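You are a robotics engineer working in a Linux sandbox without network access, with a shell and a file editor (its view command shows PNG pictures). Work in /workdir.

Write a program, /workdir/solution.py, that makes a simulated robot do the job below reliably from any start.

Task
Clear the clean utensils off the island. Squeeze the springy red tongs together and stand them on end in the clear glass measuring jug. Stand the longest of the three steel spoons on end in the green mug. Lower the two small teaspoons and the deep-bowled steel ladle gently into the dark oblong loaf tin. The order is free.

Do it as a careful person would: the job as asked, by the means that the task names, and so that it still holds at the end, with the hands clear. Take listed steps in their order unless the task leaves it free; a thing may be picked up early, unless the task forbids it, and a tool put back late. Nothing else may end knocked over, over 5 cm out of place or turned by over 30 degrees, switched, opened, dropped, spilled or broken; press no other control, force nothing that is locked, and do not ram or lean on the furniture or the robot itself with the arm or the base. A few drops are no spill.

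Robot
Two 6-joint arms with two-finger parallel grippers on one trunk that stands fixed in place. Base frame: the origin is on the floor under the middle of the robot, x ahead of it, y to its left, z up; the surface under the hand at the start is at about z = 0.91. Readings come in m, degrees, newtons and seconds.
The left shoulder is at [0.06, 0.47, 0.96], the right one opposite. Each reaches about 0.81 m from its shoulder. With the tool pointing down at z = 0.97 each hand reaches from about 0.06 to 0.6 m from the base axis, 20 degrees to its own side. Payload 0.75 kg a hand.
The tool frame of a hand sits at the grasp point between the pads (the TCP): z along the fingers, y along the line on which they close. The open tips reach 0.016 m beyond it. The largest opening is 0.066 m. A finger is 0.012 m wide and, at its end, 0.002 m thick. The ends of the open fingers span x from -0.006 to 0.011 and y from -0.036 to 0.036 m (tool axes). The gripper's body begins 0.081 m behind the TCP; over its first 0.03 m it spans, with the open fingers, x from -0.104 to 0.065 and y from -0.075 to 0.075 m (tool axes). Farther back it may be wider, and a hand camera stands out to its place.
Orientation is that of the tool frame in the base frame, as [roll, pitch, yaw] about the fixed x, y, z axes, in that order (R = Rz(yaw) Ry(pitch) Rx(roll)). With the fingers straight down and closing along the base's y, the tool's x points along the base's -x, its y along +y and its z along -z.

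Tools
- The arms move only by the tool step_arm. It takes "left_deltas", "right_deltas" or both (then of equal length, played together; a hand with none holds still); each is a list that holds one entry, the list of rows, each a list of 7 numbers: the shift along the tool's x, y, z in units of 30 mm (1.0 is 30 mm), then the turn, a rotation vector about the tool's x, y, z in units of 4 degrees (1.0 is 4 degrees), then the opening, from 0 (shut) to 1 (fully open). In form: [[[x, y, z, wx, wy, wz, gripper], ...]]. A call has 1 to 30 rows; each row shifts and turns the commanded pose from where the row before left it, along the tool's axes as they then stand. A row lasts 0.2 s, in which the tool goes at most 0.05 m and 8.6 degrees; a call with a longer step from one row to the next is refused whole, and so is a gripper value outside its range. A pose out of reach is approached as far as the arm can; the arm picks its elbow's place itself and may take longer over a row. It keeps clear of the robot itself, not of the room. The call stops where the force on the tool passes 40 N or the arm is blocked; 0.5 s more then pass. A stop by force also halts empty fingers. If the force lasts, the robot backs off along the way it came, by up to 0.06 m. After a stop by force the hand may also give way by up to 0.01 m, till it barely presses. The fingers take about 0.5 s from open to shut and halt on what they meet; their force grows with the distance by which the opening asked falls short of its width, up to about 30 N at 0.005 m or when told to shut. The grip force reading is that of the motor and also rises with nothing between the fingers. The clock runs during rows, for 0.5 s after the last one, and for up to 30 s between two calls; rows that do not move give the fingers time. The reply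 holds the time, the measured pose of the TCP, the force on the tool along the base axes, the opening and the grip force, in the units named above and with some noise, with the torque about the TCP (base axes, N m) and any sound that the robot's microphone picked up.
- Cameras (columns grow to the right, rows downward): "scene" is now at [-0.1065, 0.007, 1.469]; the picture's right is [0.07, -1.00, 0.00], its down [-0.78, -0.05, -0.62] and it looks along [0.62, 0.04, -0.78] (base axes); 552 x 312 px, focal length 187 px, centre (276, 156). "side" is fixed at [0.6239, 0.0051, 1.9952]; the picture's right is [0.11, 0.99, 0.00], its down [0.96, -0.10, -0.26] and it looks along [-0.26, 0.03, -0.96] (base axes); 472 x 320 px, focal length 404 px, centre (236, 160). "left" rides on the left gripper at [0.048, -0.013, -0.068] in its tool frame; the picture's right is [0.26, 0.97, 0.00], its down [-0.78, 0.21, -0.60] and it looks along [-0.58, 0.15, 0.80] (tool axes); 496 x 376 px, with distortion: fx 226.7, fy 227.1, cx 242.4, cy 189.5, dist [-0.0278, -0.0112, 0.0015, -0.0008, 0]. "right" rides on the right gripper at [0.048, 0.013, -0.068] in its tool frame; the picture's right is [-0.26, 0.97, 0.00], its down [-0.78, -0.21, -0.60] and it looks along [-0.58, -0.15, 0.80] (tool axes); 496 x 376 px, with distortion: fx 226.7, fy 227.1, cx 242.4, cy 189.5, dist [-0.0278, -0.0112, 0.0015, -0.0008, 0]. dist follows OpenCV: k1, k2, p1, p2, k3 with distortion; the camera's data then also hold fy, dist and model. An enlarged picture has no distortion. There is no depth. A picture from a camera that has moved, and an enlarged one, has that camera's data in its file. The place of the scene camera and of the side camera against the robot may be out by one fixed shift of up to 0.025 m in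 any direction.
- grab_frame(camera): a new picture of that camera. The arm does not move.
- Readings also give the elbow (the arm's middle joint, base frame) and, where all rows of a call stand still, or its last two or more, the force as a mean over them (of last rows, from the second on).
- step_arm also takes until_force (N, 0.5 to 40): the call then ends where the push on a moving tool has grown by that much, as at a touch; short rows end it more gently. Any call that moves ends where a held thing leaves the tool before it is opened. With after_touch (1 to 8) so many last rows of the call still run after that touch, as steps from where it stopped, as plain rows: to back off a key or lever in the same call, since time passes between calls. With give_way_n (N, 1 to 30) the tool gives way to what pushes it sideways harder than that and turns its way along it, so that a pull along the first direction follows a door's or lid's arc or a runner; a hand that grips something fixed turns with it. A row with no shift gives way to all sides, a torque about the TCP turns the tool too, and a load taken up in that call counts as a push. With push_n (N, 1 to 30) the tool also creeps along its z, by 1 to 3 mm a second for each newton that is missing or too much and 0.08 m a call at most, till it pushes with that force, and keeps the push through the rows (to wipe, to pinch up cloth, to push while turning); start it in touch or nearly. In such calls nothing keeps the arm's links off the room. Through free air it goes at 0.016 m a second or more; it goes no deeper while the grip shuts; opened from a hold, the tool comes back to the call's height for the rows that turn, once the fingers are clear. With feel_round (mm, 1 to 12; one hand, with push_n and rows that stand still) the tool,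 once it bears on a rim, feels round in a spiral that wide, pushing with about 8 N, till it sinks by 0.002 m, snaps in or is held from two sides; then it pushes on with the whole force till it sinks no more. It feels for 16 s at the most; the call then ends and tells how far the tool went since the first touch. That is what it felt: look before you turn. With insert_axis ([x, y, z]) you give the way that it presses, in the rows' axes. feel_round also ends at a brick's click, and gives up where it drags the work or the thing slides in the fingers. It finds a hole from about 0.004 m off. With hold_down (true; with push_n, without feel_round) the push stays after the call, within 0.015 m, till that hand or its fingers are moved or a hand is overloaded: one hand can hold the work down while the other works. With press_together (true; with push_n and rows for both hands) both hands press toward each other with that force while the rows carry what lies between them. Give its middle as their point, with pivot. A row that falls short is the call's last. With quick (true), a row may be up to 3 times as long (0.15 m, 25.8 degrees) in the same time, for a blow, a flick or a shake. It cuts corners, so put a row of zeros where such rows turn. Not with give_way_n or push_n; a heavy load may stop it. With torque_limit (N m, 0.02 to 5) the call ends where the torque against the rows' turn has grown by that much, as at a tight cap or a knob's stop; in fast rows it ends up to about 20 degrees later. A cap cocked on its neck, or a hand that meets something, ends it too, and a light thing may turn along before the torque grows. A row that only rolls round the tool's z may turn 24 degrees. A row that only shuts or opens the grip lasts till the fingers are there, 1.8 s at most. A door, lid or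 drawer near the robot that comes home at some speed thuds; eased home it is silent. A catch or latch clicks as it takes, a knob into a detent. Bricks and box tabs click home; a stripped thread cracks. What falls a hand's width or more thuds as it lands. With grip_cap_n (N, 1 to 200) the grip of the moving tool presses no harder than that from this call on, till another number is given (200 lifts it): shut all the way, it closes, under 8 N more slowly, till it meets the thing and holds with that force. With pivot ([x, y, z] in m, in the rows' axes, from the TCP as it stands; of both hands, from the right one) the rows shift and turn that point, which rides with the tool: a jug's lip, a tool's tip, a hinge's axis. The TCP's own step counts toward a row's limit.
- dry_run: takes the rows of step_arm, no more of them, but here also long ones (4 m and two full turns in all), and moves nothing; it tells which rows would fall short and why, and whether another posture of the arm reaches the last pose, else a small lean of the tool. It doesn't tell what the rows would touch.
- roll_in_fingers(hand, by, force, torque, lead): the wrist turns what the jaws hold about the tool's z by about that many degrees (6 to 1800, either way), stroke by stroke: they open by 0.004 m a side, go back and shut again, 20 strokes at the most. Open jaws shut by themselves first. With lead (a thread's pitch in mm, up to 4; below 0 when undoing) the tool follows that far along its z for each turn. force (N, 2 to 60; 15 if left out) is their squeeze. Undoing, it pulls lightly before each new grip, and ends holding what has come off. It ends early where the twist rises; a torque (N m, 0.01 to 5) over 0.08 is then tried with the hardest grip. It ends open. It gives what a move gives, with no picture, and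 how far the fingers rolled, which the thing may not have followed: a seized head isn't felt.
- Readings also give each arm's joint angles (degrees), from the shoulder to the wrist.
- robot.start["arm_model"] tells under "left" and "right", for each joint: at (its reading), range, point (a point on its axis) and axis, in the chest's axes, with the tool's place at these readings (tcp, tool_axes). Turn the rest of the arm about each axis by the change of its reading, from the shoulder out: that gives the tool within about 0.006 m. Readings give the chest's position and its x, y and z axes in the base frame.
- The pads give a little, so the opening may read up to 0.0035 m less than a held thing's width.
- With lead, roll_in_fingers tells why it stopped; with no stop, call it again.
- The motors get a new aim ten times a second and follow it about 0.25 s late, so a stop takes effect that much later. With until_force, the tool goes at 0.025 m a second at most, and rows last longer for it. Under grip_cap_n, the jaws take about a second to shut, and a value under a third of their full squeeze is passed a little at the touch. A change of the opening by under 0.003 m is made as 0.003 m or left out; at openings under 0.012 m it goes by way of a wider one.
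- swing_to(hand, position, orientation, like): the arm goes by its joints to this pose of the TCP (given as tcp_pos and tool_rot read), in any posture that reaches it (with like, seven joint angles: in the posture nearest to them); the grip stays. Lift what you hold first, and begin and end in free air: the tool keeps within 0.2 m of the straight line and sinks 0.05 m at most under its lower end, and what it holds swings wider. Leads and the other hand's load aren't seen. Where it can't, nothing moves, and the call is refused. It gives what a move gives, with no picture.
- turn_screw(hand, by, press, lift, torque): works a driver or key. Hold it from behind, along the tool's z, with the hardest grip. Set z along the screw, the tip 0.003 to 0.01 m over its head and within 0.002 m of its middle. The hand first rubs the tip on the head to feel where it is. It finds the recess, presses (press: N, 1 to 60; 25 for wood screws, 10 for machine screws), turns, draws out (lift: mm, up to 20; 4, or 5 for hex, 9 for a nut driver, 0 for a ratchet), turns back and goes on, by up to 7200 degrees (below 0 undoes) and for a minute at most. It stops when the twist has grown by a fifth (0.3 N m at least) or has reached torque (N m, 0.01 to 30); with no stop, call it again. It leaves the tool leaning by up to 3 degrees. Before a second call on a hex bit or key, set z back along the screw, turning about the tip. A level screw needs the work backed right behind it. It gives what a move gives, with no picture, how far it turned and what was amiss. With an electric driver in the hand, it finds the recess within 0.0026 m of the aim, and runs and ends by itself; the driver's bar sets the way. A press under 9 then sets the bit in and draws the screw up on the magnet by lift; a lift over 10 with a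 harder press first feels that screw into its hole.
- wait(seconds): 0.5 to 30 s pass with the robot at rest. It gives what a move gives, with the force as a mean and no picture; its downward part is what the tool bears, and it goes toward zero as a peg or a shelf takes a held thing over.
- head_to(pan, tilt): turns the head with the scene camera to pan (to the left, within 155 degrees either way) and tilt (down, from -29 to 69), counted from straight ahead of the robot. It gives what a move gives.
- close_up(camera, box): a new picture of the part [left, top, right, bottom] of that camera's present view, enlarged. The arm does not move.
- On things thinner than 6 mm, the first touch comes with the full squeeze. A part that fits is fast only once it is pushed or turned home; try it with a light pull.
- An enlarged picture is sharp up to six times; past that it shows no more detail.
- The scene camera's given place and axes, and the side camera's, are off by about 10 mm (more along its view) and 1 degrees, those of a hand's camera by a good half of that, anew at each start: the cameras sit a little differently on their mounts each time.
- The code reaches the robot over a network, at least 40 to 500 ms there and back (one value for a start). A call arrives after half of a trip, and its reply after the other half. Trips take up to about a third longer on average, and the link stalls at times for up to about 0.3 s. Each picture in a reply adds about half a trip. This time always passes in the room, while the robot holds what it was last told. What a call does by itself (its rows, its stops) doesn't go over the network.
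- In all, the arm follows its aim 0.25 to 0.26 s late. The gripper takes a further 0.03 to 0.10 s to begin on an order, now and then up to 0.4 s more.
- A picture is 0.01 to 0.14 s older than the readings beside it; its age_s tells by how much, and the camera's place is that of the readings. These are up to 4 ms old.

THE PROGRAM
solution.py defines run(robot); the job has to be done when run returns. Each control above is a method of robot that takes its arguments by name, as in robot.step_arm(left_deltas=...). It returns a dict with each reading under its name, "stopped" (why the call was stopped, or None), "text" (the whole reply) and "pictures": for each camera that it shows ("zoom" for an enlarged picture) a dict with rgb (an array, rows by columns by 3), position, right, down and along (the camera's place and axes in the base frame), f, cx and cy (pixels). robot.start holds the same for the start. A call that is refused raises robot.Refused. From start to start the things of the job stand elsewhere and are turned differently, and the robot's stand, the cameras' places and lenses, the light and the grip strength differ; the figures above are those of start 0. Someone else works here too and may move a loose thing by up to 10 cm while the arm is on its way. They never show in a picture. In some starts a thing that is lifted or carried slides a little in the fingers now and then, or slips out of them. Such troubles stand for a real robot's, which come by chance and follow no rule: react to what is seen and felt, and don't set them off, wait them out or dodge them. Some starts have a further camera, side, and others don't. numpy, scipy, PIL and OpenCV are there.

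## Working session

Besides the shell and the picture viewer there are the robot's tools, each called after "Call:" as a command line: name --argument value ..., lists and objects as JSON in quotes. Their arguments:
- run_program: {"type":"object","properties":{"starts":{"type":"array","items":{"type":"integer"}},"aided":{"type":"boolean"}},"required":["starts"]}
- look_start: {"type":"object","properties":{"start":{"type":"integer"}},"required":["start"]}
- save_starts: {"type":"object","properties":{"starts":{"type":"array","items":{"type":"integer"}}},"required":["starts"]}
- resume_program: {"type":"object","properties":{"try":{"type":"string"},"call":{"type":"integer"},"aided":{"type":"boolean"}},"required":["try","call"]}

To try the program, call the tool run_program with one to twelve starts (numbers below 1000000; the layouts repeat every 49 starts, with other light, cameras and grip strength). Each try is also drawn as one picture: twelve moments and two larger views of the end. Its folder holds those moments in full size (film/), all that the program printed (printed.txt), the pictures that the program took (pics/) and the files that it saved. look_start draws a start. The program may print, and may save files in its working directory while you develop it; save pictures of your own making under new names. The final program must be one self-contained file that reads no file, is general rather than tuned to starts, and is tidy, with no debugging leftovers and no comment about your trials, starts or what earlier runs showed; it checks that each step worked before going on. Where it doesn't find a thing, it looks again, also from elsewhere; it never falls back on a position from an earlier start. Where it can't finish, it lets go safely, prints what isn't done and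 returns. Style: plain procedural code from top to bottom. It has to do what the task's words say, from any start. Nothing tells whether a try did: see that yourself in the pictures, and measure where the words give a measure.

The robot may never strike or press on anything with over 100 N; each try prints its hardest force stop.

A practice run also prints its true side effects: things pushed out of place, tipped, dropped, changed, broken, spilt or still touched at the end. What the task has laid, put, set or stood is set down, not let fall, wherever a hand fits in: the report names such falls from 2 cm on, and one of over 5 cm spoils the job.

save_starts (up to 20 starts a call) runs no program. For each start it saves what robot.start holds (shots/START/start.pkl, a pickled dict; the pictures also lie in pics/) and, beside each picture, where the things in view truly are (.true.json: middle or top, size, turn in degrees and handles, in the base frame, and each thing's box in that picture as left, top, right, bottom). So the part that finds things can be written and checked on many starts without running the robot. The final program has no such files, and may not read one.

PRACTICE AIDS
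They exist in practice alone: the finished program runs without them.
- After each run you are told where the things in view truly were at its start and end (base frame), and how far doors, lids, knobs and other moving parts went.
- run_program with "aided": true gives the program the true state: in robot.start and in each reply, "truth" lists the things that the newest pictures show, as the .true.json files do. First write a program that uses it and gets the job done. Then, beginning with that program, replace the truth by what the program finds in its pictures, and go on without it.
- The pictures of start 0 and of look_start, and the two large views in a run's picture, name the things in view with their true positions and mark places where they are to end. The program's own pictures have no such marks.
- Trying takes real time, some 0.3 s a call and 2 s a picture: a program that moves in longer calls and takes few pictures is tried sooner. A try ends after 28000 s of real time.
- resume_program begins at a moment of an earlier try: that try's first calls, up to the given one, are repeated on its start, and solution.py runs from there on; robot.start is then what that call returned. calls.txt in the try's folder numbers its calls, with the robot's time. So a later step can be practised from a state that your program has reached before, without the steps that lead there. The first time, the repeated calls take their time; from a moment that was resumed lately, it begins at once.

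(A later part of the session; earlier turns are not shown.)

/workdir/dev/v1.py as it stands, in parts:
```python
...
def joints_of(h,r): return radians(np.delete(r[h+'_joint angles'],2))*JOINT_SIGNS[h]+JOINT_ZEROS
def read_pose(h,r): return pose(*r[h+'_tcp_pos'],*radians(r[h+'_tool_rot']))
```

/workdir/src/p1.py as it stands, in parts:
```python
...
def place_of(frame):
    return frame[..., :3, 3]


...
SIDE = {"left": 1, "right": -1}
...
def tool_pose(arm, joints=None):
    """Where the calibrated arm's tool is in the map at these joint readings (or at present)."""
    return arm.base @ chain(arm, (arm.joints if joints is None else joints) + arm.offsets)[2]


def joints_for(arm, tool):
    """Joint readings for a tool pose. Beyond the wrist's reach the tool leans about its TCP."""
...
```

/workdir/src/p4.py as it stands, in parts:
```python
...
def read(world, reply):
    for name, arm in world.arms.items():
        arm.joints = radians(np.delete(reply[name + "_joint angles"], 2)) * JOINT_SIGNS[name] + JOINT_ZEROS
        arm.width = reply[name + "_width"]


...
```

```bash
cd /workdir && for s in 41 43; do echo == $s; grep -v -e confirm -e sighting -e find runs/007_start$s/notes.txt | cut -c1-220; done
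```

```text
== 41
8 level 0.67 0.0216
33 arm [ 0.4  0.1 -0.1 -3.   0.7 -1.3] [ 0.0015  0.0036 -0.0017]
46 arm [-1.4  0.8 -0.5  2.6 -2.5  0.1] [ 0.007   0.0013 -0.0038]
46 plan teaspoon left 0 1.6 -0.008 [-2. -1. -0.]
51 look 0 teaspoon 0.62 [-0.0014 -0.0025  0.    ] [ 0.0028 -0.0017  0.0018]
53 look 1 teaspoon 0.51 [ 0.0015 -0.0008  0.    ] [-0.0005  0.0004  0.0004]
57 touch True [-0.0013  0.0002 -0.0001]
58 shut 0.0055 [0. 0. 0.]
59 lifted 0.0055 [-0.0005  0.0008  0.0117]
60 placing 1.5 [[-66.  42.  42.  10.  95.  25.]
 [-66.  42.  52.  10.  85.  24.]
 [-66.  43.  58.  10.  77.  23.]]
64 above 0.0055 [ 0.0004 -0.0014 -0.0005]
68 set down True [-0.0015 -0.      0.0003]
80 plan teaspoon left 0 1.6 -0.009 [-1.  0. -0.]
84 look 0 teaspoon 0.46 [0.0052 0.0009 0.    ] [-0.0008 -0.0011 -0.0005]
86 look 1 teaspoon 0.38 [-0.0001  0.0008  0.    ] [ 0.0017 -0.      0.0015]
90 touch True [-0.0002 -0.0009  0.0011]
91 shut 0.0053 [-0.0017  0.0012  0.    ]
92 lifted 0.0053 [-0.0014  0.0023  0.0047]
93 placing 1.5 [[-64.  43.  39.  -3. 100.  25.]
 [-64.  43.  50.  -3.  90.  26.]
 [-64.  44.  56.  -3.  83.  26.]]
97 above 0.0053 [ 0.      0.0001 -0.0026]
104 set down True [-0.0014 -0.0029  0.0003]
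113 plan ladle right 1 1.5 -0.018 [-13.  -4.  -0.]
118 look 0 ladle 0.52 [-0.0034  0.0031  0.    ] [ 0.001  -0.0005  0.0059]
120 look 1 ladle 0.43 [0.0001 0.0011 0.    ] [-0.0017  0.0011 -0.0008]
124 touch True [-0.0014  0.0029  0.0086]
125 shut 0.0127 [ 0.0002 -0.0003 -0.0001]
126 lifted 0.0127 [-0.0023 -0.0027  0.0189]
127 placing 0.2 [[ 63.  42.  42.   4.  86. -30.]
 [ 63.  42.  52.   5.  77. -31.]
 [ 63.  43.  58.   5.  69. -33.]]
131 above 0.0127 [ 0.0009  0.0006 -0.0014]
138 set down True [-0.0026  0.004   0.0132]
147 plan spoon left 1 1.2 -0.03 [-4. -0. -1.]
152 look 0 spoon 0.41 [0.0017 0.0001 0.    ] [0.0023 0.0011 0.0019]
154 look 1 spoon 0.47 [ 0.0002 -0.0025  0.    ] [-0.0001 -0.001   0.0006]
158 touch True [-0.     -0.0007  0.0007]
159 shut 0.0086 [-0.0009  0.0005 -0.    ]
160 lifted 0.0086 [-0.0013  0.0019  0.0086]
161 placing 0.8 [[-25.  41.  41.  34.  40. 146.]
 [-25.  41.  55.  46.  29. 132.]
 [-25.  41.  62.  58.  24. 119.]]
165 above 0.0086 [ 0.0005 -0.0021 -0.005 ]
169 set down True [-0.0021 -0.003   0.016 ]
178 plan tongs left 1 46.6 -0.006 [  8. -13.   1.]
183 look 0 tongs 0.56 [-0.003   0.0049  0.    ] [-0.0071  0.0006 -0.0027]
185 look 1 tongs 0.61 [ 0.0009 -0.0019  0.    ] [0.0032 0.0002 0.0018]
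192 touch True [ 0.001  -0.0019  0.0228]
194 STOP stopped in row 9 (left hand): the force on the tool passed its limit at 40 N (the readings are from after the stop); the commanded pose is now the measured one
194 Traceback (most recent call last):
  File "solution.py", line 986, in run
    put_away(world, item, next(thing for thing in world.things if thing.kind == HANDLING[kind].vessel))
    ~~~~~~~~^^^^^^^^^^^^^^^^^^^^^^^^^^^^^^^^^^^^^^^^^^^^^^^^^^^^^^^^^^^^^^^^^^^^^^^^^^^^^^^^^^^^^^^^^^^
  File "solution.py", line 956, in put_away
    place(world, plan, item, vessel, pick(world, plan, item))
                                     ~~~~^^^^^^^^^^^^^^^^^^^
  File "solution.py", line 911, in pick

During handling of the above exception, another exception occurred:

Traceback (most recent call last):
  File "solution.py", line 1017, in run
    try: real_run(Proxy(robot))
         ~~~~~~~~^^^^^^^^^^^^^^
  File "solution.py", line 991, in run
    move_straight(world, arm, lifted(tool_pose(arm), over(1.08, tool_pose(arm)[2, 3])))
    ~~~~~~~~~~~~~^^^^^^^^^^^^^^^^^^^^^^^^^^^^^^^^^^^^^^^^^^^^^^^^^^^^^^^^^^^^^^^^^^^^^^
  File "solution.py", line 500, in move_straight
    move(world, arm, straight(arm, target), pace)
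    ~~~~^^^^^^^^^^^^^^^^^^^^^^^^^^^^^^^^^^^^^^^^^
  File "solution.py", line 496, in move
    raise Trouble(f"the {arm.name} arm was {stopped}")
<run_path>.Trouble: the left arm was stopped in row 9 (left hand): the force on the tool passed its limit at 40 N (the readings are from after the stop); the commanded pose is now the measured one

194 cpu 61.736249571
== 43
8 level 0.65 0.0058
30 arm [-0.1  0.  -0.3 -0.6 -1.7  1.6] [ 0.0007 -0.0031 -0.0067]
43 arm [ 0.   1.4 -0.7 -0.6 -1.1 -0.1] [ 0.0001 -0.0058 -0.0026]
43 plan teaspoon left 0 2.1 -0.007 [ 6. -0.  0.]
48 look 0 teaspoon 0.67 [-0.0014 -0.0017  0.    ] [-0.001   0.0008 -0.0019]
50 look 1 teaspoon 0.58 [-0.0002 -0.0003  0.    ] [0.0017 0.0012 0.0021]
56 touch True [0.0022 0.0009 0.0004]
57 shut 0.0054 [-0.0004 -0.0002 -0.    ]
58 lifted 0.0054 [-0.0016 -0.001   0.0114]
59 placing 1.5 [[-60.  54.  22.   4.  88.  29.]
 [-60.  59.  22.   4.  89.  29.]
 [-60.  61.  26.   4.  86.  29.]]
63 above 0.0054 [ 0.0072 -0.0016 -0.0018]
69 set down True [0.005  0.0006 0.0179]
78 plan teaspoon left 0 2.2 -0.007 [-5. -0.  0.]
82 look 0 teaspoon 0.53 [ 0.0008 -0.0015  0.    ] [0.002  0.0038 0.0003]
84 look 1 teaspoon 0.47 [-0.0015  0.0001  0.    ] [ 0.0005 -0.0015  0.0001]
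90 touch True [0.0002 0.0004 0.0014]
91 shut 0.0053 [-0.0003  0.0006 -0.0005]
92 lifted 0.0053 [-0.002   0.0009  0.0054]
93 placing 1.9 [[ -57.   54.   22.   -8.   97. -151.]
 [ -57.   59.   22.   -7.   98. -150.]
 [ -57.   60.   28.   -7.   93. -149.]]
97 above 0.0052 [ 0.0003 -0.0029  0.0055]
103 set down True [-0.0001 -0.0026  0.0135]
112 plan ladle right 1 0.3 -0.012 [0. 0. 0.]
117 look 0 ladle 0.51 [-0.0085  0.0038  0.    ] [ 0.0002 -0.0021  0.0043]
119 look 1 ladle 0.45 [-0.0008  0.0011  0.    ] [ 0.0001  0.0025 -0.0009]
126 touch True [ 0.0029 -0.0005  0.0051]
127 shut 0.0123 [-0.0001 -0.     -0.0005]
128 lifted 0.0123 [-0.0018 -0.0013  0.0117]
129 placing 0.2 [[ 55.  46.  34.   2.  99. -35.]
 [ 55.  45.  46.   2.  89. -36.]
 [ 55.  46.  52.   2.  81. -36.]]
133 above 0.012 [-0.0017 -0.0008  0.0032]
137 set down True [-0.0017  0.0004  0.0064]
146 plan spoon left 0 1.1 -0.029 [-7.  1. -0.]
151 look 0 spoon 0.65 [-0.0013 -0.0002  0.    ] [-0.0026 -0.0004  0.0044]
153 look 1 spoon 0.47 [-0.0014 -0.0002  0.    ] [-0.0017 -0.0023 -0.0017]
157 touch True [-0.0031 -0.0002  0.0013]
158 shut 0.0084 [ 0.0005 -0.0004 -0.0006]
159 lifted 0.0084 [-0.      0.0037  0.0126]
160 placing 0.6 [[-21.  37.  44. -22.  43.  25.]
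 [-21.  37.  59. -31.  30.  36.]
 [-21.  37.  66. -41.  24.  47.]]
164 above 0.0082 [ 0.0018 -0.0023 -0.0052]
167 set down True [-0.0004  0.0002  0.0217]
176 plan tongs right 0 57.6 -0.002 [ 14. -21.   3.]
181 look 0 tongs 0.53 [-0.0106 -0.006   0.    ] [ 0.0031 -0.0003 -0.0014]
183 look 1 tongs 0.58 [-0.0005  0.0017  0.    ] [-0.0022 -0.001   0.006 ]
185 STOP stopped in row 4 (right hand): the force on the tool passed its limit at 40 N (the readings are from after the stop); the commanded pose is now the measured one
196 cpu 50.145394147
```

View /workdir/runs/007_start7/film.png

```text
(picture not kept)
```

```bash
cd /workdir && cat > dev/tr.py <<'E'
# trace of calls: python dev/tr.py rundir first last
import pickle,sys,numpy as np
from scipy.spatial.transform import Rotation as R
np.set_printoptions(precision=1,suppress=True,linewidth=220)
L=[l for l in pickle.load(open(sys.argv[1]+'/log.pkl','rb')) if l[0]!='keep']
prev=None
for i,(n,kw,r) in enumerate(L):
    if int(sys.argv[2])<=i+1<=int(sys.argv[3]):
        if n=='step_arm':
            h='left' if 'left_deltas' in kw else 'right'; rows=np.array(kw[h+'_deltas'][0])
            Rm=R.from_euler('xyz',prev[h+'_tool_rot'],degrees=True).as_matrix()
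            print(i+1,h[0],'n%2d'%len(rows),'cmd',Rm@rows[:,:3].sum(0)*30,'got',(np.array(r[h+'_tcp_pos'])-prev[h+'_tcp_pos'])*1000,'z%.4f'%r[h+'_tcp_pos'][2],'F',np.array(r[h+'_wrist_force']),'w%.4f'%r[h+'_width'],'g',r[h+'_grip_force'],'t%.1f'%(r['time_s']-prev['time_s']),{k:v for k,v in kw.items() if 'deltas' not in k} or '',(r['stopped'] or '')[:int(sys.argv[4]) if len(sys.argv)>4 else 60])
        else: print(i+1,n,kw)
    if 'left_tcp_pos' in r: prev=r
E
python dev/tr.py runs/007_start7 52 75 200; python dev/tr.py runs/007_start7 86 104; python dev/tr.py runs/007_start0 63 72
```

```text
52 l n 6 cmd [ 27.   35.9 -81.5] got [ 26.1  35.1 -80.3] z0.9743 F [-23.1   2.6  -3.1] w0.0660 g 0.2 t2.2  
53 grab_frame {'camera': 'left'}
54 l n 4 cmd [ 4.1 -7.9 -6.5] got [ 4.6 -4.6 -7.1] z0.9672 F [-25.5   5.1  -3.5] w0.0319 g 0.1 t1.7  
55 l n 5 cmd [ -3.    5.9 -27.1] got [ -3.1   1.1 -25.7] z0.9415 F [-23.    2.3  -3.5] w0.0319 g 0.0 t1.6  
56 l n 8 cmd [  4.7  -0.8 -23.9] got [-0.2  0.  -1.9] z0.9396 F [ 7.4 -1.1  1.9] w0.0319 g 0.0 t0.8 {'until_force': 4} stopped in row 1 (left hand): the force on the tool changed by as much as was asked; the commanded pose now lies on the row's line, as far along as the tool got
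57 l n 7 cmd [  4.7   2.6 -17. ] got [ 0.2  0.1 -0.1] z0.9395 F [ 6.2 -1.1  2.1] w0.0319 g 0.1 t1.0 {'until_force': 4} stopped in row 2 (left hand): the force on the tool changed by as much as was asked; the commanded pose now lies on the row's line, as far along as the tool got
58 l n 1 cmd [0. 0. 0.] got [-0.1  0.   0. ] z0.9395 F [ 7.6 -1.2  1.1] w0.0000 g 21.7 t1.0  
59 l n 8 cmd [ 10.2  -1.9 138.6] got [ -0.6   0.2 124.3] z1.0638 F [35.4 -4.2 11.6] w0.0000 g 22.4 t2.2  
60 grab_frame {'camera': 'left'}
61 l n15 cmd [-279.5 -278.5 -126.8] got [-205.4 -380.9  -44.3] z1.0195 F [-2.3  5.7  3.5] w0.0000 g 21.5 t4.3  
62 close_up {'camera': 'scene', 'box': [222, 97, 408, 202]}
63 close_up {'camera': 'right', 'box': [147, 98, 336, 242]}
64 grab_frame {'camera': 'left'}
65 l n 6 cmd [  4.2  -5.5 -37.6] got [  3.1  -5.  -39.9] z0.9796 F [-7.6  9.3 -0.5] w0.0000 g 22.2 t2.4  
66 l n 6 cmd [  0.1   7.  -36. ] got [ -3.2   5.4 -38.4] z0.9412 F [-14.   18.2  -3.1] w0.0000 g 21.4 t1.9  
67 l n 7 cmd [  2.3  -6.2 -21.9] got [1.4 1.3 2.7] z0.9439 F [-16.6  23.7  -7.2] w0.0000 g 21.7 t1.2 {'until_force': 4} stopped in row 3 (left hand): the force on the tool changed by as much as was asked; the commanded pose now lies on the row's line, as far along as the tool got
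68 l n 8 cmd [  2.1  -5.9 -18.6] got [-1.8 -2.5  3.3] z0.9472 F [-1.3  0.8  0.3] w0.0000 g 22.1 t1.1 {'until_force': 4} stopped in row 2 (left hand): the force on the tool changed by as much as was asked; the commanded pose now lies on the row's line, as far along as the tool got
69 l n 8 cmd [  5.6  -2.6 -21.4] got [ 1.   0.1 -2.4] z0.9448 F [ 14.9 -19.6   5.1] w0.0000 g 22.3 t1.0 {'until_force': 4} stopped in row 2 (left hand): the force on the tool changed by as much as was asked; the commanded pose now lies on the row's line, as far along as the tool got
70 l n 8 cmd [  4.6  -2.8 -19.2] got [ 0.2 -0.7  0.7] z0.9455 F [ 4.4 -5.5  2.1] w0.0000 g 21.5 t1.0 {'until_force': 4} stopped in row 2 (left hand): the force on the tool changed by as much as was asked; the commanded pose now lies on the row's line, as far along as the tool got
71 l n 4 cmd [0. 0. 0.] got [-0.2  0.8 -0.7] z0.9448 F [  9.3 -13.7   4.7] w0.0180 g 0.1 t1.8  
72 l n 7 cmd [  6.4  -8.4 136.3] got [  0.7  -0.3 120.6] z1.0654 F [ 21.2 -31.4  11.8] w0.0180 g 0.0 t2.0  
73 l n 1 cmd [0. 0. 0.] got [ 0.1  0.  -0.2] z1.0652 F [  9.2 -12.5   8. ] w0.0580 g 0.0 t0.7  stopped in row 1 (left hand): the force on the tool passed its limit at 40 N (the readings are from after the stop); the commanded pose is now the measured one
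74 close_up {'camera': 'scene', 'box': [222, 97, 408, 202]}
75 close_up {'camera': 'right', 'box': [147, 98, 336, 241]}
86 l n 5 cmd [ -6.1   3.5 -38.9] got [ -5.    4.7 -23.3] z0.9522 F [ 3.4 -1.5  7.2] w0.0319 g 0.0 t1.9  
87 l n 4 cmd [  2.2   0.8 -14.7] got [  0.   -1.1 -14.6] z0.9376 F [ 1.9 -0.9  7.3] w0.0319 g 0.0 t1.4  
88 l n 8 cmd [  1.3   1.8 -28.4] got [ 0.5  0.6 -8.9] z0.9287 F [-3.5  2.4 -2.9] w0.0322 g 0.0 t1.7 {'until_force': 4} stopped in row 5 (left hand): the force on the tool changed 
89 l n 6 cmd [  2.    1.3 -18. ] got [0.4 0.2 0. ] z0.9287 F [-3.   1.9 -3. ] w0.0319 g 0.0 t1.4 {'until_force': 4} stopped in row 4 (left hand): the force on the tool changed 
90 l n 1 cmd [0. 0. 0.] got [-0.4  0.1  0. ] z0.9287 F [ 3.7 -4.5  1.2] w0.0059 g 27.9 t1.0  
91 l n 8 cmd [  1.6  -0.1 126.3] got [ -2.   3. 113.] z1.0417 F [  0.5  -0.8 -10.2] w0.0059 g 27.9 t2.2  
92 grab_frame {'camera': 'left'}
93 l n10 cmd [  21.1 -269.   -46.1] got [ -10.8 -265.2  -14. ] z1.0277 F [-18.5  28.1 -11.4] w0.0059 g 28.0 t3.4  
94 close_up {'camera': 'scene', 'box': [222, 97, 408, 202]}
95 close_up {'camera': 'right', 'box': [147, 98, 336, 241]}
96 grab_frame {'camera': 'left'}
97 l n 7 cmd [ 13.8   1.7 -53. ] got [ 12.6   0.1 -51.1] z0.9766 F [-9.3 12.1 -0.7] w0.0059 g 28.4 t2.5  
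98 l n 5 cmd [-14.9   0.5 -32.9] got [-11.6   0.8 -31.2] z0.9454 F [ 1.  -0.4  5.5] w0.0059 g 27.4 t1.6  
99 l n 8 cmd [ 13.5   1.9 -27.6] got [ 0.2  0.2 -3.8] z0.9416 F [ 11.5 -16.1   3.8] w0.0059 g 27.9 t1.0 {'until_force': 4} stopped in row 2 (left hand): the force on the tool changed 
100 l n 8 cmd [  9.4   0.2 -18. ] got [0.2 0.2 0.7] z0.9423 F [-2.5  2.   0.9] w0.0059 g 27.5 t1.1 {'until_force': 4} stopped in row 2 (left hand): the force on the tool changed 
101 l n 4 cmd [0. 0. 0.] got [ 0.2  0.3 -4.7] z0.9376 F [ 13.5 -18.2   4.8] w0.0177 g 0.0 t1.4  
102 l n 8 cmd [ 13.3  -5.7 136.3] got [  5.6   1.8 122.1] z1.0597 F [ 15.5 -21.8   5.3] w0.0177 g 0.0 t2.2  
103 l n 1 cmd [0. 0. 0.] got [ 0.7 -0.2  2.9] z1.0626 F [ 4.5 -6.5  5.2] w0.0580 g 0.0 t0.9  stopped in row 1 (left hand): the force on the tool passed i
104 close_up {'camera': 'scene', 'box': [222, 97, 408, 202]}
63 grab_frame {'camera': 'left'}
64 l n 7 cmd [ -2.3  -2.1 -51.8] got [ -2.9  -2.4 -45.8] z0.9796 F [ 0.8 -2.8  6.7] w0.0044 g 30.0 t2.7  
65 l n 6 cmd [  8.9   5.4 -40. ] got [  6.    4.8 -40.1] z0.9395 F [-6.4 11.8  0.5] w0.0044 g 29.9 t1.8  
66 l n 7 cmd [ -8.9  -7.2 -21.8] got [ 0.1  1.2 -3.7] z0.9358 F [-2.7  5.  -1. ] w0.0044 g 29.8 t0.8 {'until_force': 4} stopped in row 1 (left hand): the force on the tool changed 
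67 l n 7 cmd [ -5.6  -6.4 -12.7] got [ 0.  -1.1 -0.4] z0.9354 F [  4.9 -11.9   3.5] w0.0044 g 29.6 t0.9 {'until_force': 4} stopped in row 1 (left hand): the force on the tool changed 
68 l n 4 cmd [0. 0. 0.] got [-0.5  0.1  3.1] z0.9385 F [-11.   23.8  -5.7] w0.0181 g 0.0 t1.4  
69 l n 8 cmd [ -5.  -12.7 138.5] got [-0.3  0.8 14.1] z0.9526 F [-12.7  29.3  -6.1] w0.0181 g 0.1 t1.1  stopped in row 3 (left hand): the force on the tool passed i
70 l n 1 cmd [0. 0. 0.] got [0.4 0.1 0. ] z0.9526 F [-9.8 21.9 -3.8] w0.0611 g 0.0 t5.6  
71 l n 9 cmd [  1.8 -15.5 168.8] got [-0.9 -0.4  7.6] z0.9602 F [-9.  23.8 -5.5] w0.0611 g 0.1 t1.2  stopped in row 4 (left hand): the force on the tool passed i
```

```bash
cd /workdir && cat > dev/lag.py <<'E'
exec(open('dev/v1.py').read())
WRIST_REACH=0.6059
np.set_printoptions(precision=2,suppress=True,linewidth=220)
def lags(d):
    L=[l for l in pickle.load(open(d+'/log.pkl','rb')) if l[0]!='keep']
    out=[]
    A={h:SimpleNamespace(name=h,base=np.eye(4),offsets=np.zeros(6)) for h in SIDE}
    cmd={h:read_pose(h,L[0][2]) for h in SIDE}; prev=L[0][2]; ok={h:True for h in SIDE}
    for i,(n,kw,r) in enumerate(L):
        if n=='step_arm':
            h='left' if 'left_deltas' in kw else 'right'; Q=[joints_for(A[h],cmd[h])]
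            for row in kw[h+'_deltas'][0]:
                S=np.eye(4); S[:3,3]=np.array(row[:3])*.03; S[:3,:3]=Rotation.from_rotvec(radians(4*np.array(row[3:6]))).as_matrix(); cmd[h]=cmd[h]@S; Q.append(joints_for(A[h],cmd[h]))
            if r['stopped']:
                ok[h]='now the measured' in r['stopped']; cmd[h]=read_pose(h,r)
            elif ok[h] and len(Q)>3:
                q=joints_of(h,r); out.append((i+1,h,q,degrees(q-Q[-1]),degrees(Q[-1]-Q[-3]),degrees(q-joints_of(h,prev)),norm(place_of(read_pose(h,r)-tool_pose(A[h],q)))))
        if 'left_tcp_pos' in r: prev=r
    return out
if __name__=='__main__':
  for d in sys.argv[1:]:
    for h in SIDE:
        print(d,h)
        for o in lags(d):
            if o[1]==h: print('%3d'%o[0],np.round(degrees(o[2][1:3])),'lag',o[3],'last',np.round(o[4],1),'%.4f'%o[6])
E
python dev/lag.py runs/007_start41 runs/007_start7 | cut -c1-150
```

```text
runs/007_start41 left
  2 [-5. 66.] lag [ 1.24  0.93 -0.4  -0.65  0.35  0.59] last [ 5.8 -1.6  1.1 -2.9  0.7 10.5] 0.0004
 21 [ 7. 63.] lag [ 0.17 -0.25  0.11 -0.5   0.38  0.03] last [-10.2   1.9  -0.3   5.7  -2.6  -8.4] 0.0007
 23 [13. 64.] lag [-0.01 -0.26 -0.59  0.01  0.71 -0.05] last [-2.4  0.4  0.   3.  -1.5  4.4] 0.0006
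 25 [22. 55.] lag [-0.01 -0.47  0.79  0.15  0.35  0.44] last [  3.7   0.6  -0.7  -5.2  -0.3 -11.1] 0.0009
 26 [24. 52.] lag [ 0.18  0.06  0.07 -0.2   0.52  0.23] last [ 1.9  0.3 -0.4 -2.7 -0.1 -5.7] 0.0007
 28 [-11.  99.] lag [ 0.36  0.57 -0.44 -0.08  0.94  0.04] last [ -5.8  -7.9  11.2   3.1 -12.3  -1.2] 0.0005
 30 [15. 67.] lag [ 0.01 -0.62  0.53 -0.35  0.01  0.24] last [ -2.5   8.4 -10.8  12.4   2.9 -13.5] 0.0011
 32 [-8. 70.] lag [ 0.97  0.66  0.25 -0.37 -0.07  0.35] last [ 2.1 -0.9  0.1 -1.1  3.   8.6] 0.0007
 50 [32. 53.] lag [ 0.16 -0.1   0.05 -0.59  0.47  0.08] last [-4.3  5.3 -2.1  4.5 -3.6  1.7] 0.0008
 52 [34. 64.] lag [ 0.09 -0.04 -1.04 -0.42  1.01  0.16] last [-1.5  1.   2.1 -0.  -3.  -1.9] 0.0004
 54 [35. 66.] lag [ 0.02 -0.27 -0.55 -0.48  0.47 -0.09] last [-0.   0.4  0.9 -0.  -1.5  0.2] 0.0006
 55 [36. 68.] lag [-0.19 -0.16 -0.76 -0.36  0.68  0.44] last [ 0.   0.5  0.9  0.  -1.2 -0.2] 0.0004
runs/007_start41 right
  3 [-4. 66.] lag [-0.14 -0.5   0.61 -0.23 -0.2   0.09] last [-1.4  0.4 -1.3  3.1  1.  -6.4] 0.0003
 34 [ 7. 63.] lag [ 0.83  0.23  0.01 -0.62  0.36  0.46] last [ 9.8  1.4 -0.2 -4.6 -2.1  6.9] 0.0006
 36 [13. 65.] lag [ 0.35  0.23  0.42 -0.33  0.55  0.31] last [ 2.4  0.4  0.  -3.  -1.5 -4.4] 0.0009
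 38 [22. 54.] lag [ 0.28 -0.18  0.75 -0.74 -0.07 -0.43] last [-3.7  0.7 -0.7  5.2 -0.3 11.2] 0.0008
 39 [24. 52.] lag [ 0.51  0.02 -0.02 -0.82  0.1  -0.24] last [-1.9  0.3 -0.3  2.7 -0.1  5.8] 0.0006
 41 [-10.  99.] lag [ 0.24  1.12 -0.41 -0.94  0.35  0.53] last [  5.8  -8.   11.3  -3.  -12.3   1. ] 0.0007
 43 [15. 67.] lag [ 0.08 -0.03  0.36 -0.31  0.04 -0.18] last [  2.7   8.3 -10.7 -12.6   2.7  13.6] 0.0008
 45 [-6. 69.] lag [ 0.12  0.64  0.01 -0.16 -0.49  0.44] last [-2.4 -0.8  0.   1.1  3.2 -8.8] 0.0006
 47 [ 2. 64.] lag [-0.05 -0.35  0.26 -0.12 -0.1   0.2 ] last [-0.5  2.4 -1.3  2.3  0.2 -7.2] 0.0006
117 [53. 19.] lag [ 0.    1.72 -3.98 -0.79  2.99  0.28] last [ 4.1  4.7 -3.9 -2.8 -2.9  3.2] 0.0010
119 [58. 25.] lag [-0.15 -0.02 -1.07 -1.09  0.66  0.02] last [ 0.9  2.1 -0.1  0.1 -1.5  0.5] 0.0006
121 [61. 22.] lag [-0.25  0.36 -0.57 -0.46  0.96  0.03] last [ 0.1  0.7  0.  -0.3 -0.8  0.1] 0.0013
122 [63. 22.] lag [-0.18  1.01 -2.   -0.99  1.26  0.65] last [ 0.1  0.8 -0.   0.  -0.1 -0.1] 0.0006
runs/007_start7 left
  2 [-4. 66.] lag [ 1.73  1.25 -0.16 -0.78  0.51  0.87] last [ 6.4 -3.1  3.5 -2.8 -0.1 10.8] 0.0008
 21 [ 6. 64.] lag [ 0.92 -0.99  1.06 -0.62 -0.18  0.82] last [-10.4   1.9  -0.3   5.7  -2.5  -8.5] 0.0004
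 23 [13. 63.] lag [-0.14 -0.94  0.6  -0.21  0.27 -0.43] last [-2.4  0.5 -0.1  3.  -1.5  4.4] 0.0008
 25 [22. 54.] lag [ 0.46 -0.53  0.69 -0.61  0.35  0.74] last [  3.7   0.6  -0.7  -5.1  -0.4 -11.2] 0.0011
 26 [24. 51.] lag [ 0.44 -0.26  0.14 -0.46  0.62  0.28] last [ 1.9  0.3 -0.3 -2.6 -0.2 -5.7] 0.0007
 28 [-10.  99.] lag [ 0.93  1.1  -0.55 -1.55  0.64  1.2 ] last [ -5.7  -8.   11.5   2.8 -12.5  -1. ] 0.0009
 30 [15. 68.] lag [ 0.69 -0.85  0.97 -1.45 -0.34  1.16] last [ -2.7   8.2 -10.7  12.7   3.  -13.7] 0.0003
 32 [-9. 73.] lag [ 2.06  0.97  0.27 -0.97  0.45  1.17] last [ 2.2 -0.9  0.2 -1.4  3.   8.5] 0.0004
 50 [53. 19.] lag [ 0.61  0.65 -1.1  -1.2   0.86  0.13] last [-2.   4.3 -3.6  0.6 -1.3 -9.3] 0.0006
 52 [59. 24.] lag [ 0.32  0.45 -0.7  -1.12  0.81  0.05] last [ 0.9  1.9  0.1  0.2 -1.1  1.7] 0.0013
 54 [61. 22.] lag [ 0.56  0.24 -0.46 -0.9   0.89 -0.23] last [-0.1  0.6 -0.   0.  -0.6  0.2] 0.0004
 55 [62. 24.] lag [ 0.06 -0.15  0.07 -0.84  0.02 -0.1 ] last [ 0.   0.8  0.  -0.   0.   0.3] 0.0005
 77 [-7. 71.] lag [ 2.52  0.47  0.86 -1.29 -0.11  1.62] last [ 2.7 -2.7  2.2 -1.2  1.8  9. ] 0.0004
 82 [22. 71.] lag [ 0.47 -1.22  1.02 -0.76 -0.16  0.81] last [-2.4  1.4  0.   0.7 -2.2 -9.6] 0.0008
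 84 [18. 90.] lag [ 0.11  1.17 -0.44 -0.66  0.15  0.76] last [ 1.2 -0.7  4.5 -1.1 -3.5  2.6] 0.0006
 86 [19. 94.] lag [ 0.37 -0.79 -0.31 -1.09 -0.07  1.08] last [-0.1  0.2  1.1  0.1 -1.1 -0.3] 0.0008
 87 [20. 95.] lag [-0.19 -0.85 -0.51 -0.59  0.13  0.1 ] last [ 0.1  0.6  0.8 -0.5 -1.4  0.7] 0.0009
107 [-7. 71.] lag [ 2.32  0.65  0.4  -1.32  0.24  1.69] last [ 2.8 -2.8  2.2 -0.8  1.7  9.3] 0.0004
110 [-4. 73.] lag [ 1.95 -0.36  0.1  -0.97  0.66  1.41] last [ 3.2  0.7  0.7 -4.4  0.5  5.9] 0.0006
118 [-4. 74.] lag [ 1.94 -0.15  0.19 -1.06  0.96  1.51] last [-0.  0. -0. -0.  0. -0.] 0.0003
119 [-9. 72.] lag [ 3.48  0.73  1.34 -2.07  1.01  2.71] last [-2.3 -1.2 -0.7  3.8 -0.3 -5.6] 0.0003
131 [52. 22.] lag [ 0.41 -1.19  1.19 -0.98 -0.14  0.69] last [ -2.8   3.   -2.5   1.5  -1.5 -10.4] 0.0011
133 [59. 22.] lag [-0.1  -0.5  -0.88 -0.72 -0.01 -0.21] last [0.6 1.5 0.1 0.2 2.3 0.6] 0.0006
135 [58. 27.] lag [-0.13  2.18 -1.15 -0.49  0.55 -0.19] last [ 0.1 -0.5  2.4 -0.1 -1.8  0.1] 0.0010
136 [57. 32.] lag [ 0.    1.74 -0.18 -0.92 -0.09  0.35] last [ 0.  -0.1  1.4  0.2 -1.2 -0. ] 0.0007
runs/007_start7 right
  3 [-5. 66.] lag [-1.57  1.25  0.16  0.79  0.2  -1.02] last [ -6.2  -2.4   2.3   2.7   0.3 -10.5] 0.0007
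 34 [ 6. 64.] lag [-0.51 -0.88  0.69  0.62  0.13 -0.46] last [10.3  2.  -0.5 -5.8 -2.6  8.4] 0.0007
 36 [13. 64.] lag [ 0.14 -0.53 -0.4   0.    0.51  0.49] last [ 2.4  0.5  0.  -2.9 -1.5 -4.4] 0.0006
 38 [22. 54.] lag [-0.26 -0.33  0.43  0.35  0.22 -0.6 ] last [-3.7  0.6 -0.7  5.1 -0.3 11.2] 0.0003
 39 [24. 51.] lag [-0.39 -0.14  0.08  0.42  0.5  -0.53] last [-1.9  0.3 -0.4  2.7 -0.2  5.8] 0.0006
 41 [-10.  99.] lag [-0.91  0.81 -0.04  2.03  0.87 -1.76] last [  5.8  -8.   11.5  -3.3 -12.4   1.4] 0.0005
 43 [15. 67.] lag [-0.42 -0.72  0.93  0.74 -0.29 -0.87] last [  2.6   8.3 -10.9 -12.6   3.   13.5] 0.0008
 45 [-6. 68.] lag [-1.77  0.92  0.2   0.98  0.27 -0.72] last [-2.1 -0.8  0.   1.3  3.  -8.6] 0.0004
 47 [-3. 66.] lag [-1.5  -0.45  0.79  0.93  0.13 -0.88] last [ 0.7  1.2 -1.  -0.3  0.9 -3.3] 0.0005
113 [51. 21.] lag [-0.29 -0.25  0.5   0.83  0.03  0.15] last [ 2.7  5.6 -4.6 -2.6 -3.   0.3] 0.0009
115 [58. 23.] lag [-0.21 -0.27  0.25  0.66  0.36  0.26] last [ 0.8  1.9  0.2 -0.  -1.  -0.2] 0.0010
121 [48. 21.] lag [-0.18  1.94  0.22  0.54  0.28 -0.2 ] last [-0.  -2.   0.1  0.1 -1.2  0.2] 0.0009
122 [-6. 68.] lag [-1.51  0.86 -0.13  0.99  0.1  -1.12] last [-3.2 -6.2  5.5  3.   3.7  0.7] 0.0005
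128 [-13.  81.] lag [-1.6   0.99 -0.47  0.87  1.45 -0.55] last [-4.5 -2.3  4.3  5.4 -2.8 -1.3] 0.0001
162 [52. 20.] lag [-0.41  0.29 -0.43  1.31  1.04 -0.42] last [ 3.1  3.4 -3.2 -2.5 -1.1 10.6] 0.0013
164 [57. 24.] lag [-0.05 -0.92  1.3   1.19 -0.66 -0.07] last [-0.7  1.5 -0.1 -0.4  2.1 -0.7] 0.0007
166 [61. 20.] lag [-0.24 -0.35  0.97  0.87  0.12 -0.  ] last [ 0.3  0.8 -0.1  0.  -1.6 -0.1] 0.0009
167 [61. 23.] lag [-0.03 -0.57  1.28  1.22 -0.08 -0.1 ] last [-0.1  0.5  0.3 -0.1 -0.6 -0. ] 0.0007
```

```bash
cd /workdir && cat > dev/tt.py <<'E'
# truth changes through a run
import pickle,sys,numpy as np
L=[l for l in pickle.load(open(sys.argv[1]+'/log.pkl','rb')) if l[0]!='keep']
known=[]
for i,(n,kw,r) in enumerate(L):
    for t in r.get('truth',[]):
        if t['name'] in ('teaspoon','spoon','tongs','sauce ladle','loaf tin','mug','measuring jug'):
            c=np.array(t.get('centre',t.get('top'))); key=t['name']+('' if 'centre' in t else ' top')
            if not any(k==key and np.linalg.norm(c-p)<0.002 for k,p in known):
                known.append((key,c))
                if i: print(i+1,n,key,c,t.get('yaw'),t.get('size'))
E
python dev/tt.py runs/007_start25; python dev/tr.py runs/007_start25 55 64; python - <<'E'
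import pickle
L=pickle.load(open('/workdir/runs/007_start25/log.pkl','rb'))
L=[l for l in L if l[0]!='keep']
print(L[59][2]['text'][:1500])
print([t for t in L[0][2]['truth'] if t['name'] in('teaspoon','tongs')])
E
```

```text
22 step_arm measuring jug [ 0.63  -0.007  0.969] -90.0 [0.155, 0.109, 0.118]
24 step_arm mug [0.689 0.154 0.957] -91.0 [0.116, 0.078, 0.095]
60 step_arm teaspoon [0.394 0.347 0.917] -158.0 [0.14, 0.029, 0.014]
75 step_arm teaspoon [0.574 0.255 0.917] 60.0 [0.14, 0.029, 0.014]
77 step_arm teaspoon [0.596 0.228 0.917] 58.0 [0.14, 0.029, 0.014]
100 step_arm sauce ladle [ 0.577 -0.23   0.94 ] 89.0 [0.201, 0.056, 0.059]
101 step_arm sauce ladle [ 0.575 -0.232  1.064] 90.0 [0.201, 0.056, 0.059]
103 step_arm sauce ladle [ 0.33  -0.036  1.031] 91.0 [0.201, 0.056, 0.059]
107 step_arm sauce ladle [ 0.328 -0.035  0.981] 93.0 [0.201, 0.056, 0.059]
108 step_arm sauce ladle [ 0.329 -0.035  0.952] 93.0 [0.201, 0.056, 0.059]
109 step_arm sauce ladle [ 0.328 -0.035  0.944] 93.0 [0.201, 0.056, 0.059]
112 step_arm sauce ladle [ 0.33  -0.037  0.944] 93.0 [0.201, 0.056, 0.059]
114 step_arm sauce ladle [ 0.332 -0.036  0.944] 93.0 [0.201, 0.056, 0.059]
135 step_arm spoon [0.441 0.18  1.039] -91.0 [0.189, 0.039, 0.018]
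137 step_arm spoon [0.716 0.168 1.117] 170.0 [0.189, 0.039, 0.018]
141 step_arm spoon [0.721 0.167 1.052] 170.0 [0.189, 0.039, 0.018]
142 step_arm spoon [0.714 0.162 1.032] 168.0 [0.189, 0.039, 0.018]
143 step_arm spoon [0.713 0.161 1.03 ] 170.0 [0.189, 0.039, 0.018]
146 step_arm spoon [0.715 0.165 0.993] 172.0 [0.189, 0.039, 0.018]
166 step_arm tongs [ 0.454 -0.093  0.926] -87.0 [0.269, 0.045, 0.03]
167 step_arm tongs [ 0.457 -0.089  1.042] -89.0 [0.269, 0.045, 0.03]
169 step_arm tongs [ 0.645 -0.022  1.178] -164.0 [0.269, 0.045, 0.03]
173 step_arm tongs [ 0.637 -0.02   1.105] -173.0 [0.269, 0.045, 0.03]
174 step_arm tongs [ 0.645 -0.02   1.072] -172.0 [0.269, 0.045, 0.03]
175 step_arm tongs [ 0.641 -0.017  1.054] -167.0 [0.269, 0.045, 0.03]
176 step_arm tongs [ 0.64  -0.016  1.056] -168.0 [0.269, 0.045, 0.03]
179 step_arm tongs [ 0.665 -0.004  1.05 ] -129.0 [0.269, 0.045, 0.03]
55 l n 8 cmd [  2.7   6.8 -27.1] got [  0.6   6.1 -12.9] z0.9268 F [-6.3  4.6 -4.4] w0.0320 g 0.1 t1.8 {'until_force': 4} stopped in row 6 (left hand): the force on the tool changed 
56 l n 6 cmd [ -1.2  -5.3 -15. ] got [-1.6 -1.1  0. ] z0.9268 F [-3.9  2.3 -2.8] w0.0320 g 0.1 t1.3 {'until_force': 4} stopped in row 4 (left hand): the force on the tool changed 
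57 l n 6 cmd [  0.4  -4.3 -15.1] got [-1.4 -2.1 -0.3] z0.9265 F [-0.1 -0.3 -1.7] w0.0320 g 0.1 t1.1 {'until_force': 4} stopped in row 2 (left hand): the force on the tool changed 
58 l n 6 cmd [  2.5  -0.5 -14.6] got [ 0.7 -1.  -0.5] z0.9260 F [2.4 0.  0.5] w0.0320 g 0.0 t1.1 {'until_force': 4} stopped in row 3 (left hand): the force on the tool changed 
59 l n 1 cmd [0. 0. 0.] got [-0.1 -0.2  0. ] z0.9260 F [ 2.9 -2.2  0.8] w0.0055 g 23.9 t0.9  
60 l n 8 cmd [  8.4   1.1 126.2] got [  1.1   2.5 116. ] z1.0420 F [-1.8 -0.9 -1.1] w0.0000 g 19.0 t2.6  stopped in row 8 (left hand): the held thing left the tool; 
61 l n 1 cmd [0. 0. 0.] got [ 0.4 -0.3 -0.2] z1.0418 F [ 6.4 -3.7  5.3] w0.0658 g 0.0 t1.1  
62 l n 4 cmd [ 2.7 -1.8 42.9] got [ 0.6  0.9 43.1] z1.0849 F [-10.8   7.2  -9.6] w0.0658 g 0.1 t1.4  
63 l n15 cmd [ 12.6  84.9 163.3] got [-44.8 103.3 137.6] z1.2225 F [  0.5  -1.1 -10.1] w0.0658 g 0.2 t3.6  
64 r n 1 cmd [0. 0. 0.] got [0. 0. 0.] z1.2263 F [-0.1  1.3 -0.6] w0.0660 g 0.1 t0.7  
time_s: 113.0
left_tcp_pos: [0.3422, 0.3294, 1.042]
left_tool_rot: [-173.7, -3.4, 15.6]
left_wrist_force: [-1.8, -0.9, -1.1]
left_wrist_torque: [-0.11, -0.33, -0.03]
left_width: 0.0
left_grip_force: 19.0
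left_joint angles: [30.8, -6.9, 0.0, 101.6, -6.8, 87.5, -133.1]
left_elbow: [0.0799, 0.458, 1.265]
right_tcp_pos: [0.3201, -0.4553, 1.2263]
right_tool_rot: [-178.7, 34.0, -90.8]
right_wrist_force: [1.2, 1.2, 0.7]
right_wrist_torque: [-0.06, -0.12, -0.17]
right_width: 0.066
right_grip_force: 0.1
right_joint angles: [-20.9, -11.3, 0.0, 76.4, 38.1, 120.3, -91.6]
right_elbow: [0.06, -0.4699, 1.2659]
left joints allow a turn about the tool's z of: [40.0, -300.0]
chest position: [0.0001, 0.0, 0.9601]
chest axes: [[1.0, 0.0, 0.0], [0.0, 1.0, 0.0], [0.0, 0.0, 1.0]]
head pan, tilt: [0.0, 44.9]
stopped in row 8 (left hand): the held thing left the tool; the commanded pose is now the measured one
[{'name': 'tongs', 'centre': [0.475, -0.089, 0.925], 'size': [0.269, 0.045, 0.03], 'yaw': -79.0, 'tilt': 0, 'foot_top_z': [0.91, 0.94], 'handles': [[0.455, -0.061, 0.925]]}, {'name': 'teaspoon', 'centre': [0.534, 0.301, 0.917], 'size': [0.14, 0.029, 0.014], 'yaw': 65.0, 'tilt': 0, 'foot_top_z': [0.91, 0.924], 'handles': [[0.526, 0.283, 0.917]]}, {'name': 'teaspoon', 'centre': [0.332, 0.321, 0.917], 'size': [0.14, 0.029, 0.014], 'yaw': -160.0, 'tilt': 0, 'foot_top_z': [0.91, 0.924], 'handles': [[0.35, 0.328, 0.917]]}]
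```

View /workdir/runs/007_start25/film.png

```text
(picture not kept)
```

```bash
cd /workdir && python dev/tt.py runs/007_start41 | tail -32; python dev/tr.py runs/007_start41 182 194; python dev/tt.py runs/007_start43 | grep -e tin -e tongs;  python dev/tr.py runs/007_start43 180 188; ls runs/007_start41/pics | tail -5; ls runs/007_start43/pics | tail -8; cat dev/mo.py
```

```text
100 step_arm teaspoon [0.269 0.036 0.932] 92.0 [0.14, 0.029, 0.014]
101 step_arm teaspoon [0.268 0.034 0.932] 92.0 [0.14, 0.029, 0.014]
102 step_arm teaspoon [0.268 0.032 0.931] 92.0 [0.14, 0.029, 0.014]
103 step_arm teaspoon [0.27  0.031 0.929] 91.0 [0.14, 0.029, 0.014]
104 step_arm teaspoon [0.268 0.03  0.922] 91.0 [0.14, 0.029, 0.014]
125 step_arm sauce ladle [ 0.552 -0.115  0.94 ] 85.0 [0.201, 0.056, 0.059]
126 step_arm sauce ladle [ 0.549 -0.121  1.061] 84.0 [0.201, 0.056, 0.059]
128 step_arm sauce ladle [0.289 0.031 1.027] 92.0 [0.201, 0.056, 0.059]
132 step_arm sauce ladle [0.288 0.031 0.98 ] 93.0 [0.201, 0.056, 0.059]
133 step_arm sauce ladle [0.289 0.029 0.95 ] 93.0 [0.201, 0.056, 0.059]
134 step_arm teaspoon [0.305 0.039 0.923] 98.0 [0.14, 0.029, 0.014]
134 step_arm sauce ladle [0.287 0.029 0.948] 93.0 [0.201, 0.056, 0.059]
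135 step_arm teaspoon [0.304 0.038 0.921] 97.0 [0.14, 0.029, 0.014]
136 step_arm sauce ladle [0.287 0.027 0.948] 92.0 [0.201, 0.056, 0.059]
138 step_arm sauce ladle [0.286 0.033 0.948] 93.0 [0.201, 0.056, 0.059]
139 step_arm teaspoon [0.304 0.041 0.929] 94.0 [0.14, 0.029, 0.014]
139 step_arm sauce ladle [0.293 0.035 0.944] 92.0 [0.201, 0.056, 0.059]
160 step_arm spoon [0.389 0.233 1.037] -89.0 [0.189, 0.039, 0.018]
162 step_arm spoon [0.696 0.267 1.112] 179.0 [0.189, 0.039, 0.018]
165 grab_frame spoon [0.696 0.267 1.11 ] 179.0 [0.189, 0.039, 0.018]
166 step_arm spoon [0.696 0.268 1.047] -179.0 [0.189, 0.039, 0.018]
167 step_arm spoon [0.688 0.267 1.021] -179.0 [0.189, 0.039, 0.018]
168 step_arm spoon [0.687 0.265 1.019] 180.0 [0.189, 0.039, 0.018]
170 step_arm spoon [0.687 0.264 0.992] 178.0 [0.189, 0.039, 0.018]
186 step_arm sauce ladle [0.291 0.035 0.944] 91.0 [0.201, 0.056, 0.059]
190 step_arm teaspoon [0.302 0.04  0.93 ] 93.0 [0.14, 0.029, 0.014]
190 step_arm loaf tin [0.284 0.034 0.945] -90.0 [0.25, 0.13, 0.07]
192 step_arm teaspoon [0.266 0.029 0.921] 94.0 [0.14, 0.029, 0.014]
193 step_arm teaspoon [0.299 0.041 0.93 ] 92.0 [0.14, 0.029, 0.014]
193 step_arm loaf tin [0.28  0.035 0.945] -91.0 [0.25, 0.13, 0.07]
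193 step_arm teaspoon [0.264 0.031 0.921] 93.0 [0.14, 0.029, 0.014]
193 step_arm sauce ladle [0.287 0.036 0.944] 89.0 [0.201, 0.056, 0.059]
182 l n23 cmd [ -92.4  -84.5 -369.4] got [ 123.9 -604.5 -174.7] z1.0539 F [-14.4  29.3  -7.4] w0.0660 g 0.0 t6.7  
183 grab_frame {'camera': 'left'}
184 l n 7 cmd [ 17.4  38.  -78.5] got [ 10.6  45.3 -70.5] z0.9834 F [-16.1  30.4  -7.2] w0.0660 g 0.1 t3.1  
185 grab_frame {'camera': 'left'}
186 l n 4 cmd [ -9.7  -4.4 -22. ] got [ -3.4  -4.2 -13.1] z0.9703 F [-0.8  2.8  4.4] w0.0526 g 0.2 t2.6  
187 l n 5 cmd [  2.8   1.7 -16.5] got [ 2.   1.5 -3.3] z0.9670 F [ 13.8 -22.   21.2] w0.0520 g 0.1 t1.9  
188 l n12 cmd [ -1.8  -3.8 -44.4] got [-0.7  0.2  0. ] z0.9670 F [  6.3 -11.3   6.1] w0.0529 g 0.1 t1.4 {'until_force': 4} stopped in row 3 (left hand): the force on the tool changed 
189 l n12 cmd [ -2.6  -3.5 -39.2] got [ 0.1 -2.2  0.1] z0.9671 F [ 2.6 -3.3  1. ] w0.0530 g 0.0 t1.5 {'until_force': 4} stopped in row 2 (left hand): the force on the tool changed 
190 l n12 cmd [ -2.9  -0.3 -40.6] got [ 0.2  0.5 -5.4] z0.9617 F [ 10.8 -19.7   4. ] w0.0530 g 0.1 t1.2 {'until_force': 4} stopped in row 1 (left hand): the force on the tool changed 
191 l n11 cmd [ -3.1  -2.8 -28.1] got [ 0.6 -0.4 -2.4] z0.9593 F [ 16.3 -29.9   9.4] w0.0526 g 0.0 t1.2 {'until_force': 4} stopped in row 1 (left hand): the force on the tool changed 
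192 l n11 cmd [ -3.5  -2.1 -26.1] got [-0.4  0.3 -0.1] z0.9592 F [-8.4 16.8 -4.6] w0.0530 g 0.1 t1.5 {'until_force': 4} stopped in row 2 (left hand): the force on the tool changed 
193 l n 1 cmd [0. 0. 0.] got [1.4 0.3 0.6] z0.9598 F [ 0.2 -0.1  0.6] w0.0658 g 0.1 t1.3  
194 l n 9 cmd [  7.6  -7.7 168.7] got [ -3.4   4.6 151.7] z1.1115 F [ 5.4 -9.1  4.9] w0.0660 g 0.1 t3.3  stopped in row 9 (left hand): the force on the tool passed i
184 step_arm loaf tin [ 0.356 -0.029  0.951] -90.0 [0.25, 0.13, 0.07]
185 step_arm loaf tin [ 0.354 -0.03   0.946] -88.0 [0.25, 0.13, 0.07]
180 r n12 cmd [246.3 301.2 -80.1] got [ 146.1  307.5 -165.4] z1.0565 F [-18.9 -11.5  -6.8] w0.0660 g 0.1 t3.4  
181 grab_frame {'camera': 'right'}
182 r n 6 cmd [-12.7  46.8 -74.6] got [-15.5  44.3 -66.8] z0.9897 F [-1.  -3.6 10.8] w0.0660 g 0.1 t2.2  
183 grab_frame {'camera': 'right'}
184 r n 5 cmd [  3.4   4.5 -16.5] got [6.7 2.4 0. ] z0.9897 F [11.8  1.8 24. ] w0.0534 g 1.6 t1.9  
185 r n 7 cmd [ -7.1  -0.2 -42. ] got [-1.4  1.3  1.9] z0.9916 F [-14.1  -9.7  -2.2] w0.0536 g 1.7 t1.3  stopped in row 4 (right hand): the force on the tool passed 
186 l n 1 cmd [0. 0. 0.] got [0. 0. 0.] z1.2260 F [-1.3 -0.2 -1. ] w0.0660 g 0.1 t0.8  
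187 l n 3 cmd [ 0.   0.1 -0.1] got [ 0.1 -0.4  0.2] z1.2262 F [6.  1.8 7.5] w0.0660 g 0.0 t1.2  
188 l n 5 cmd [ 9.7  7.4 -1.9] got [ 9.2  6.4 -1.8] z1.2244 F [-11.3  -2.1 -14.9] w0.0660 g 0.1 t1.6  
212_zoom.png
215_left.json
215_left.png
217_left.json
217_left.png
224_zoom.json
224_zoom.png
225_zoom.json
225_zoom.png
226_zoom.json
226_zoom.png
227_zoom.json
227_zoom.png
import sys,cv2,numpy as np,os
n=int(sys.argv[1]); sc=float(sys.argv[2])
ims=[]
for f in sys.argv[3:]:
    im=cv2.imread(f)
    if im is None: continue
    im=cv2.resize(im,None,fx=sc,fy=sc,interpolation=cv2.INTER_CUBIC if sc>1 else cv2.INTER_AREA)
    cv2.putText(im,os.path.basename(f)[:-4],(5,16),0,0.5,(0,255,255),1); ims.append(im)
H=max(i.shape[0] for i in ims);W=max(i.shape[1] for i in ims)
ims=[cv2.copyMakeBorder(i,0,H-i.shape[0],0,W-i.shape[1],0) for i in ims]
while len(ims)%n: ims.append(ims[0]*0)
cv2.imwrite('dev/m.png',np.vstack([np.hstack(ims[i:i+n]) for i in range(0,len(ims),n)]))
```

```bash
cd /workdir && ls runs/007_start41/pics | grep png | tail -3;  python dev/mo.py 2 1.2 $(ls runs/007_start41/pics/*left.png | tail -2) $(ls runs/007_start43/pics/*right.png | tail -2)
```

```text
212_zoom.png
215_left.png
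217_left.png
```

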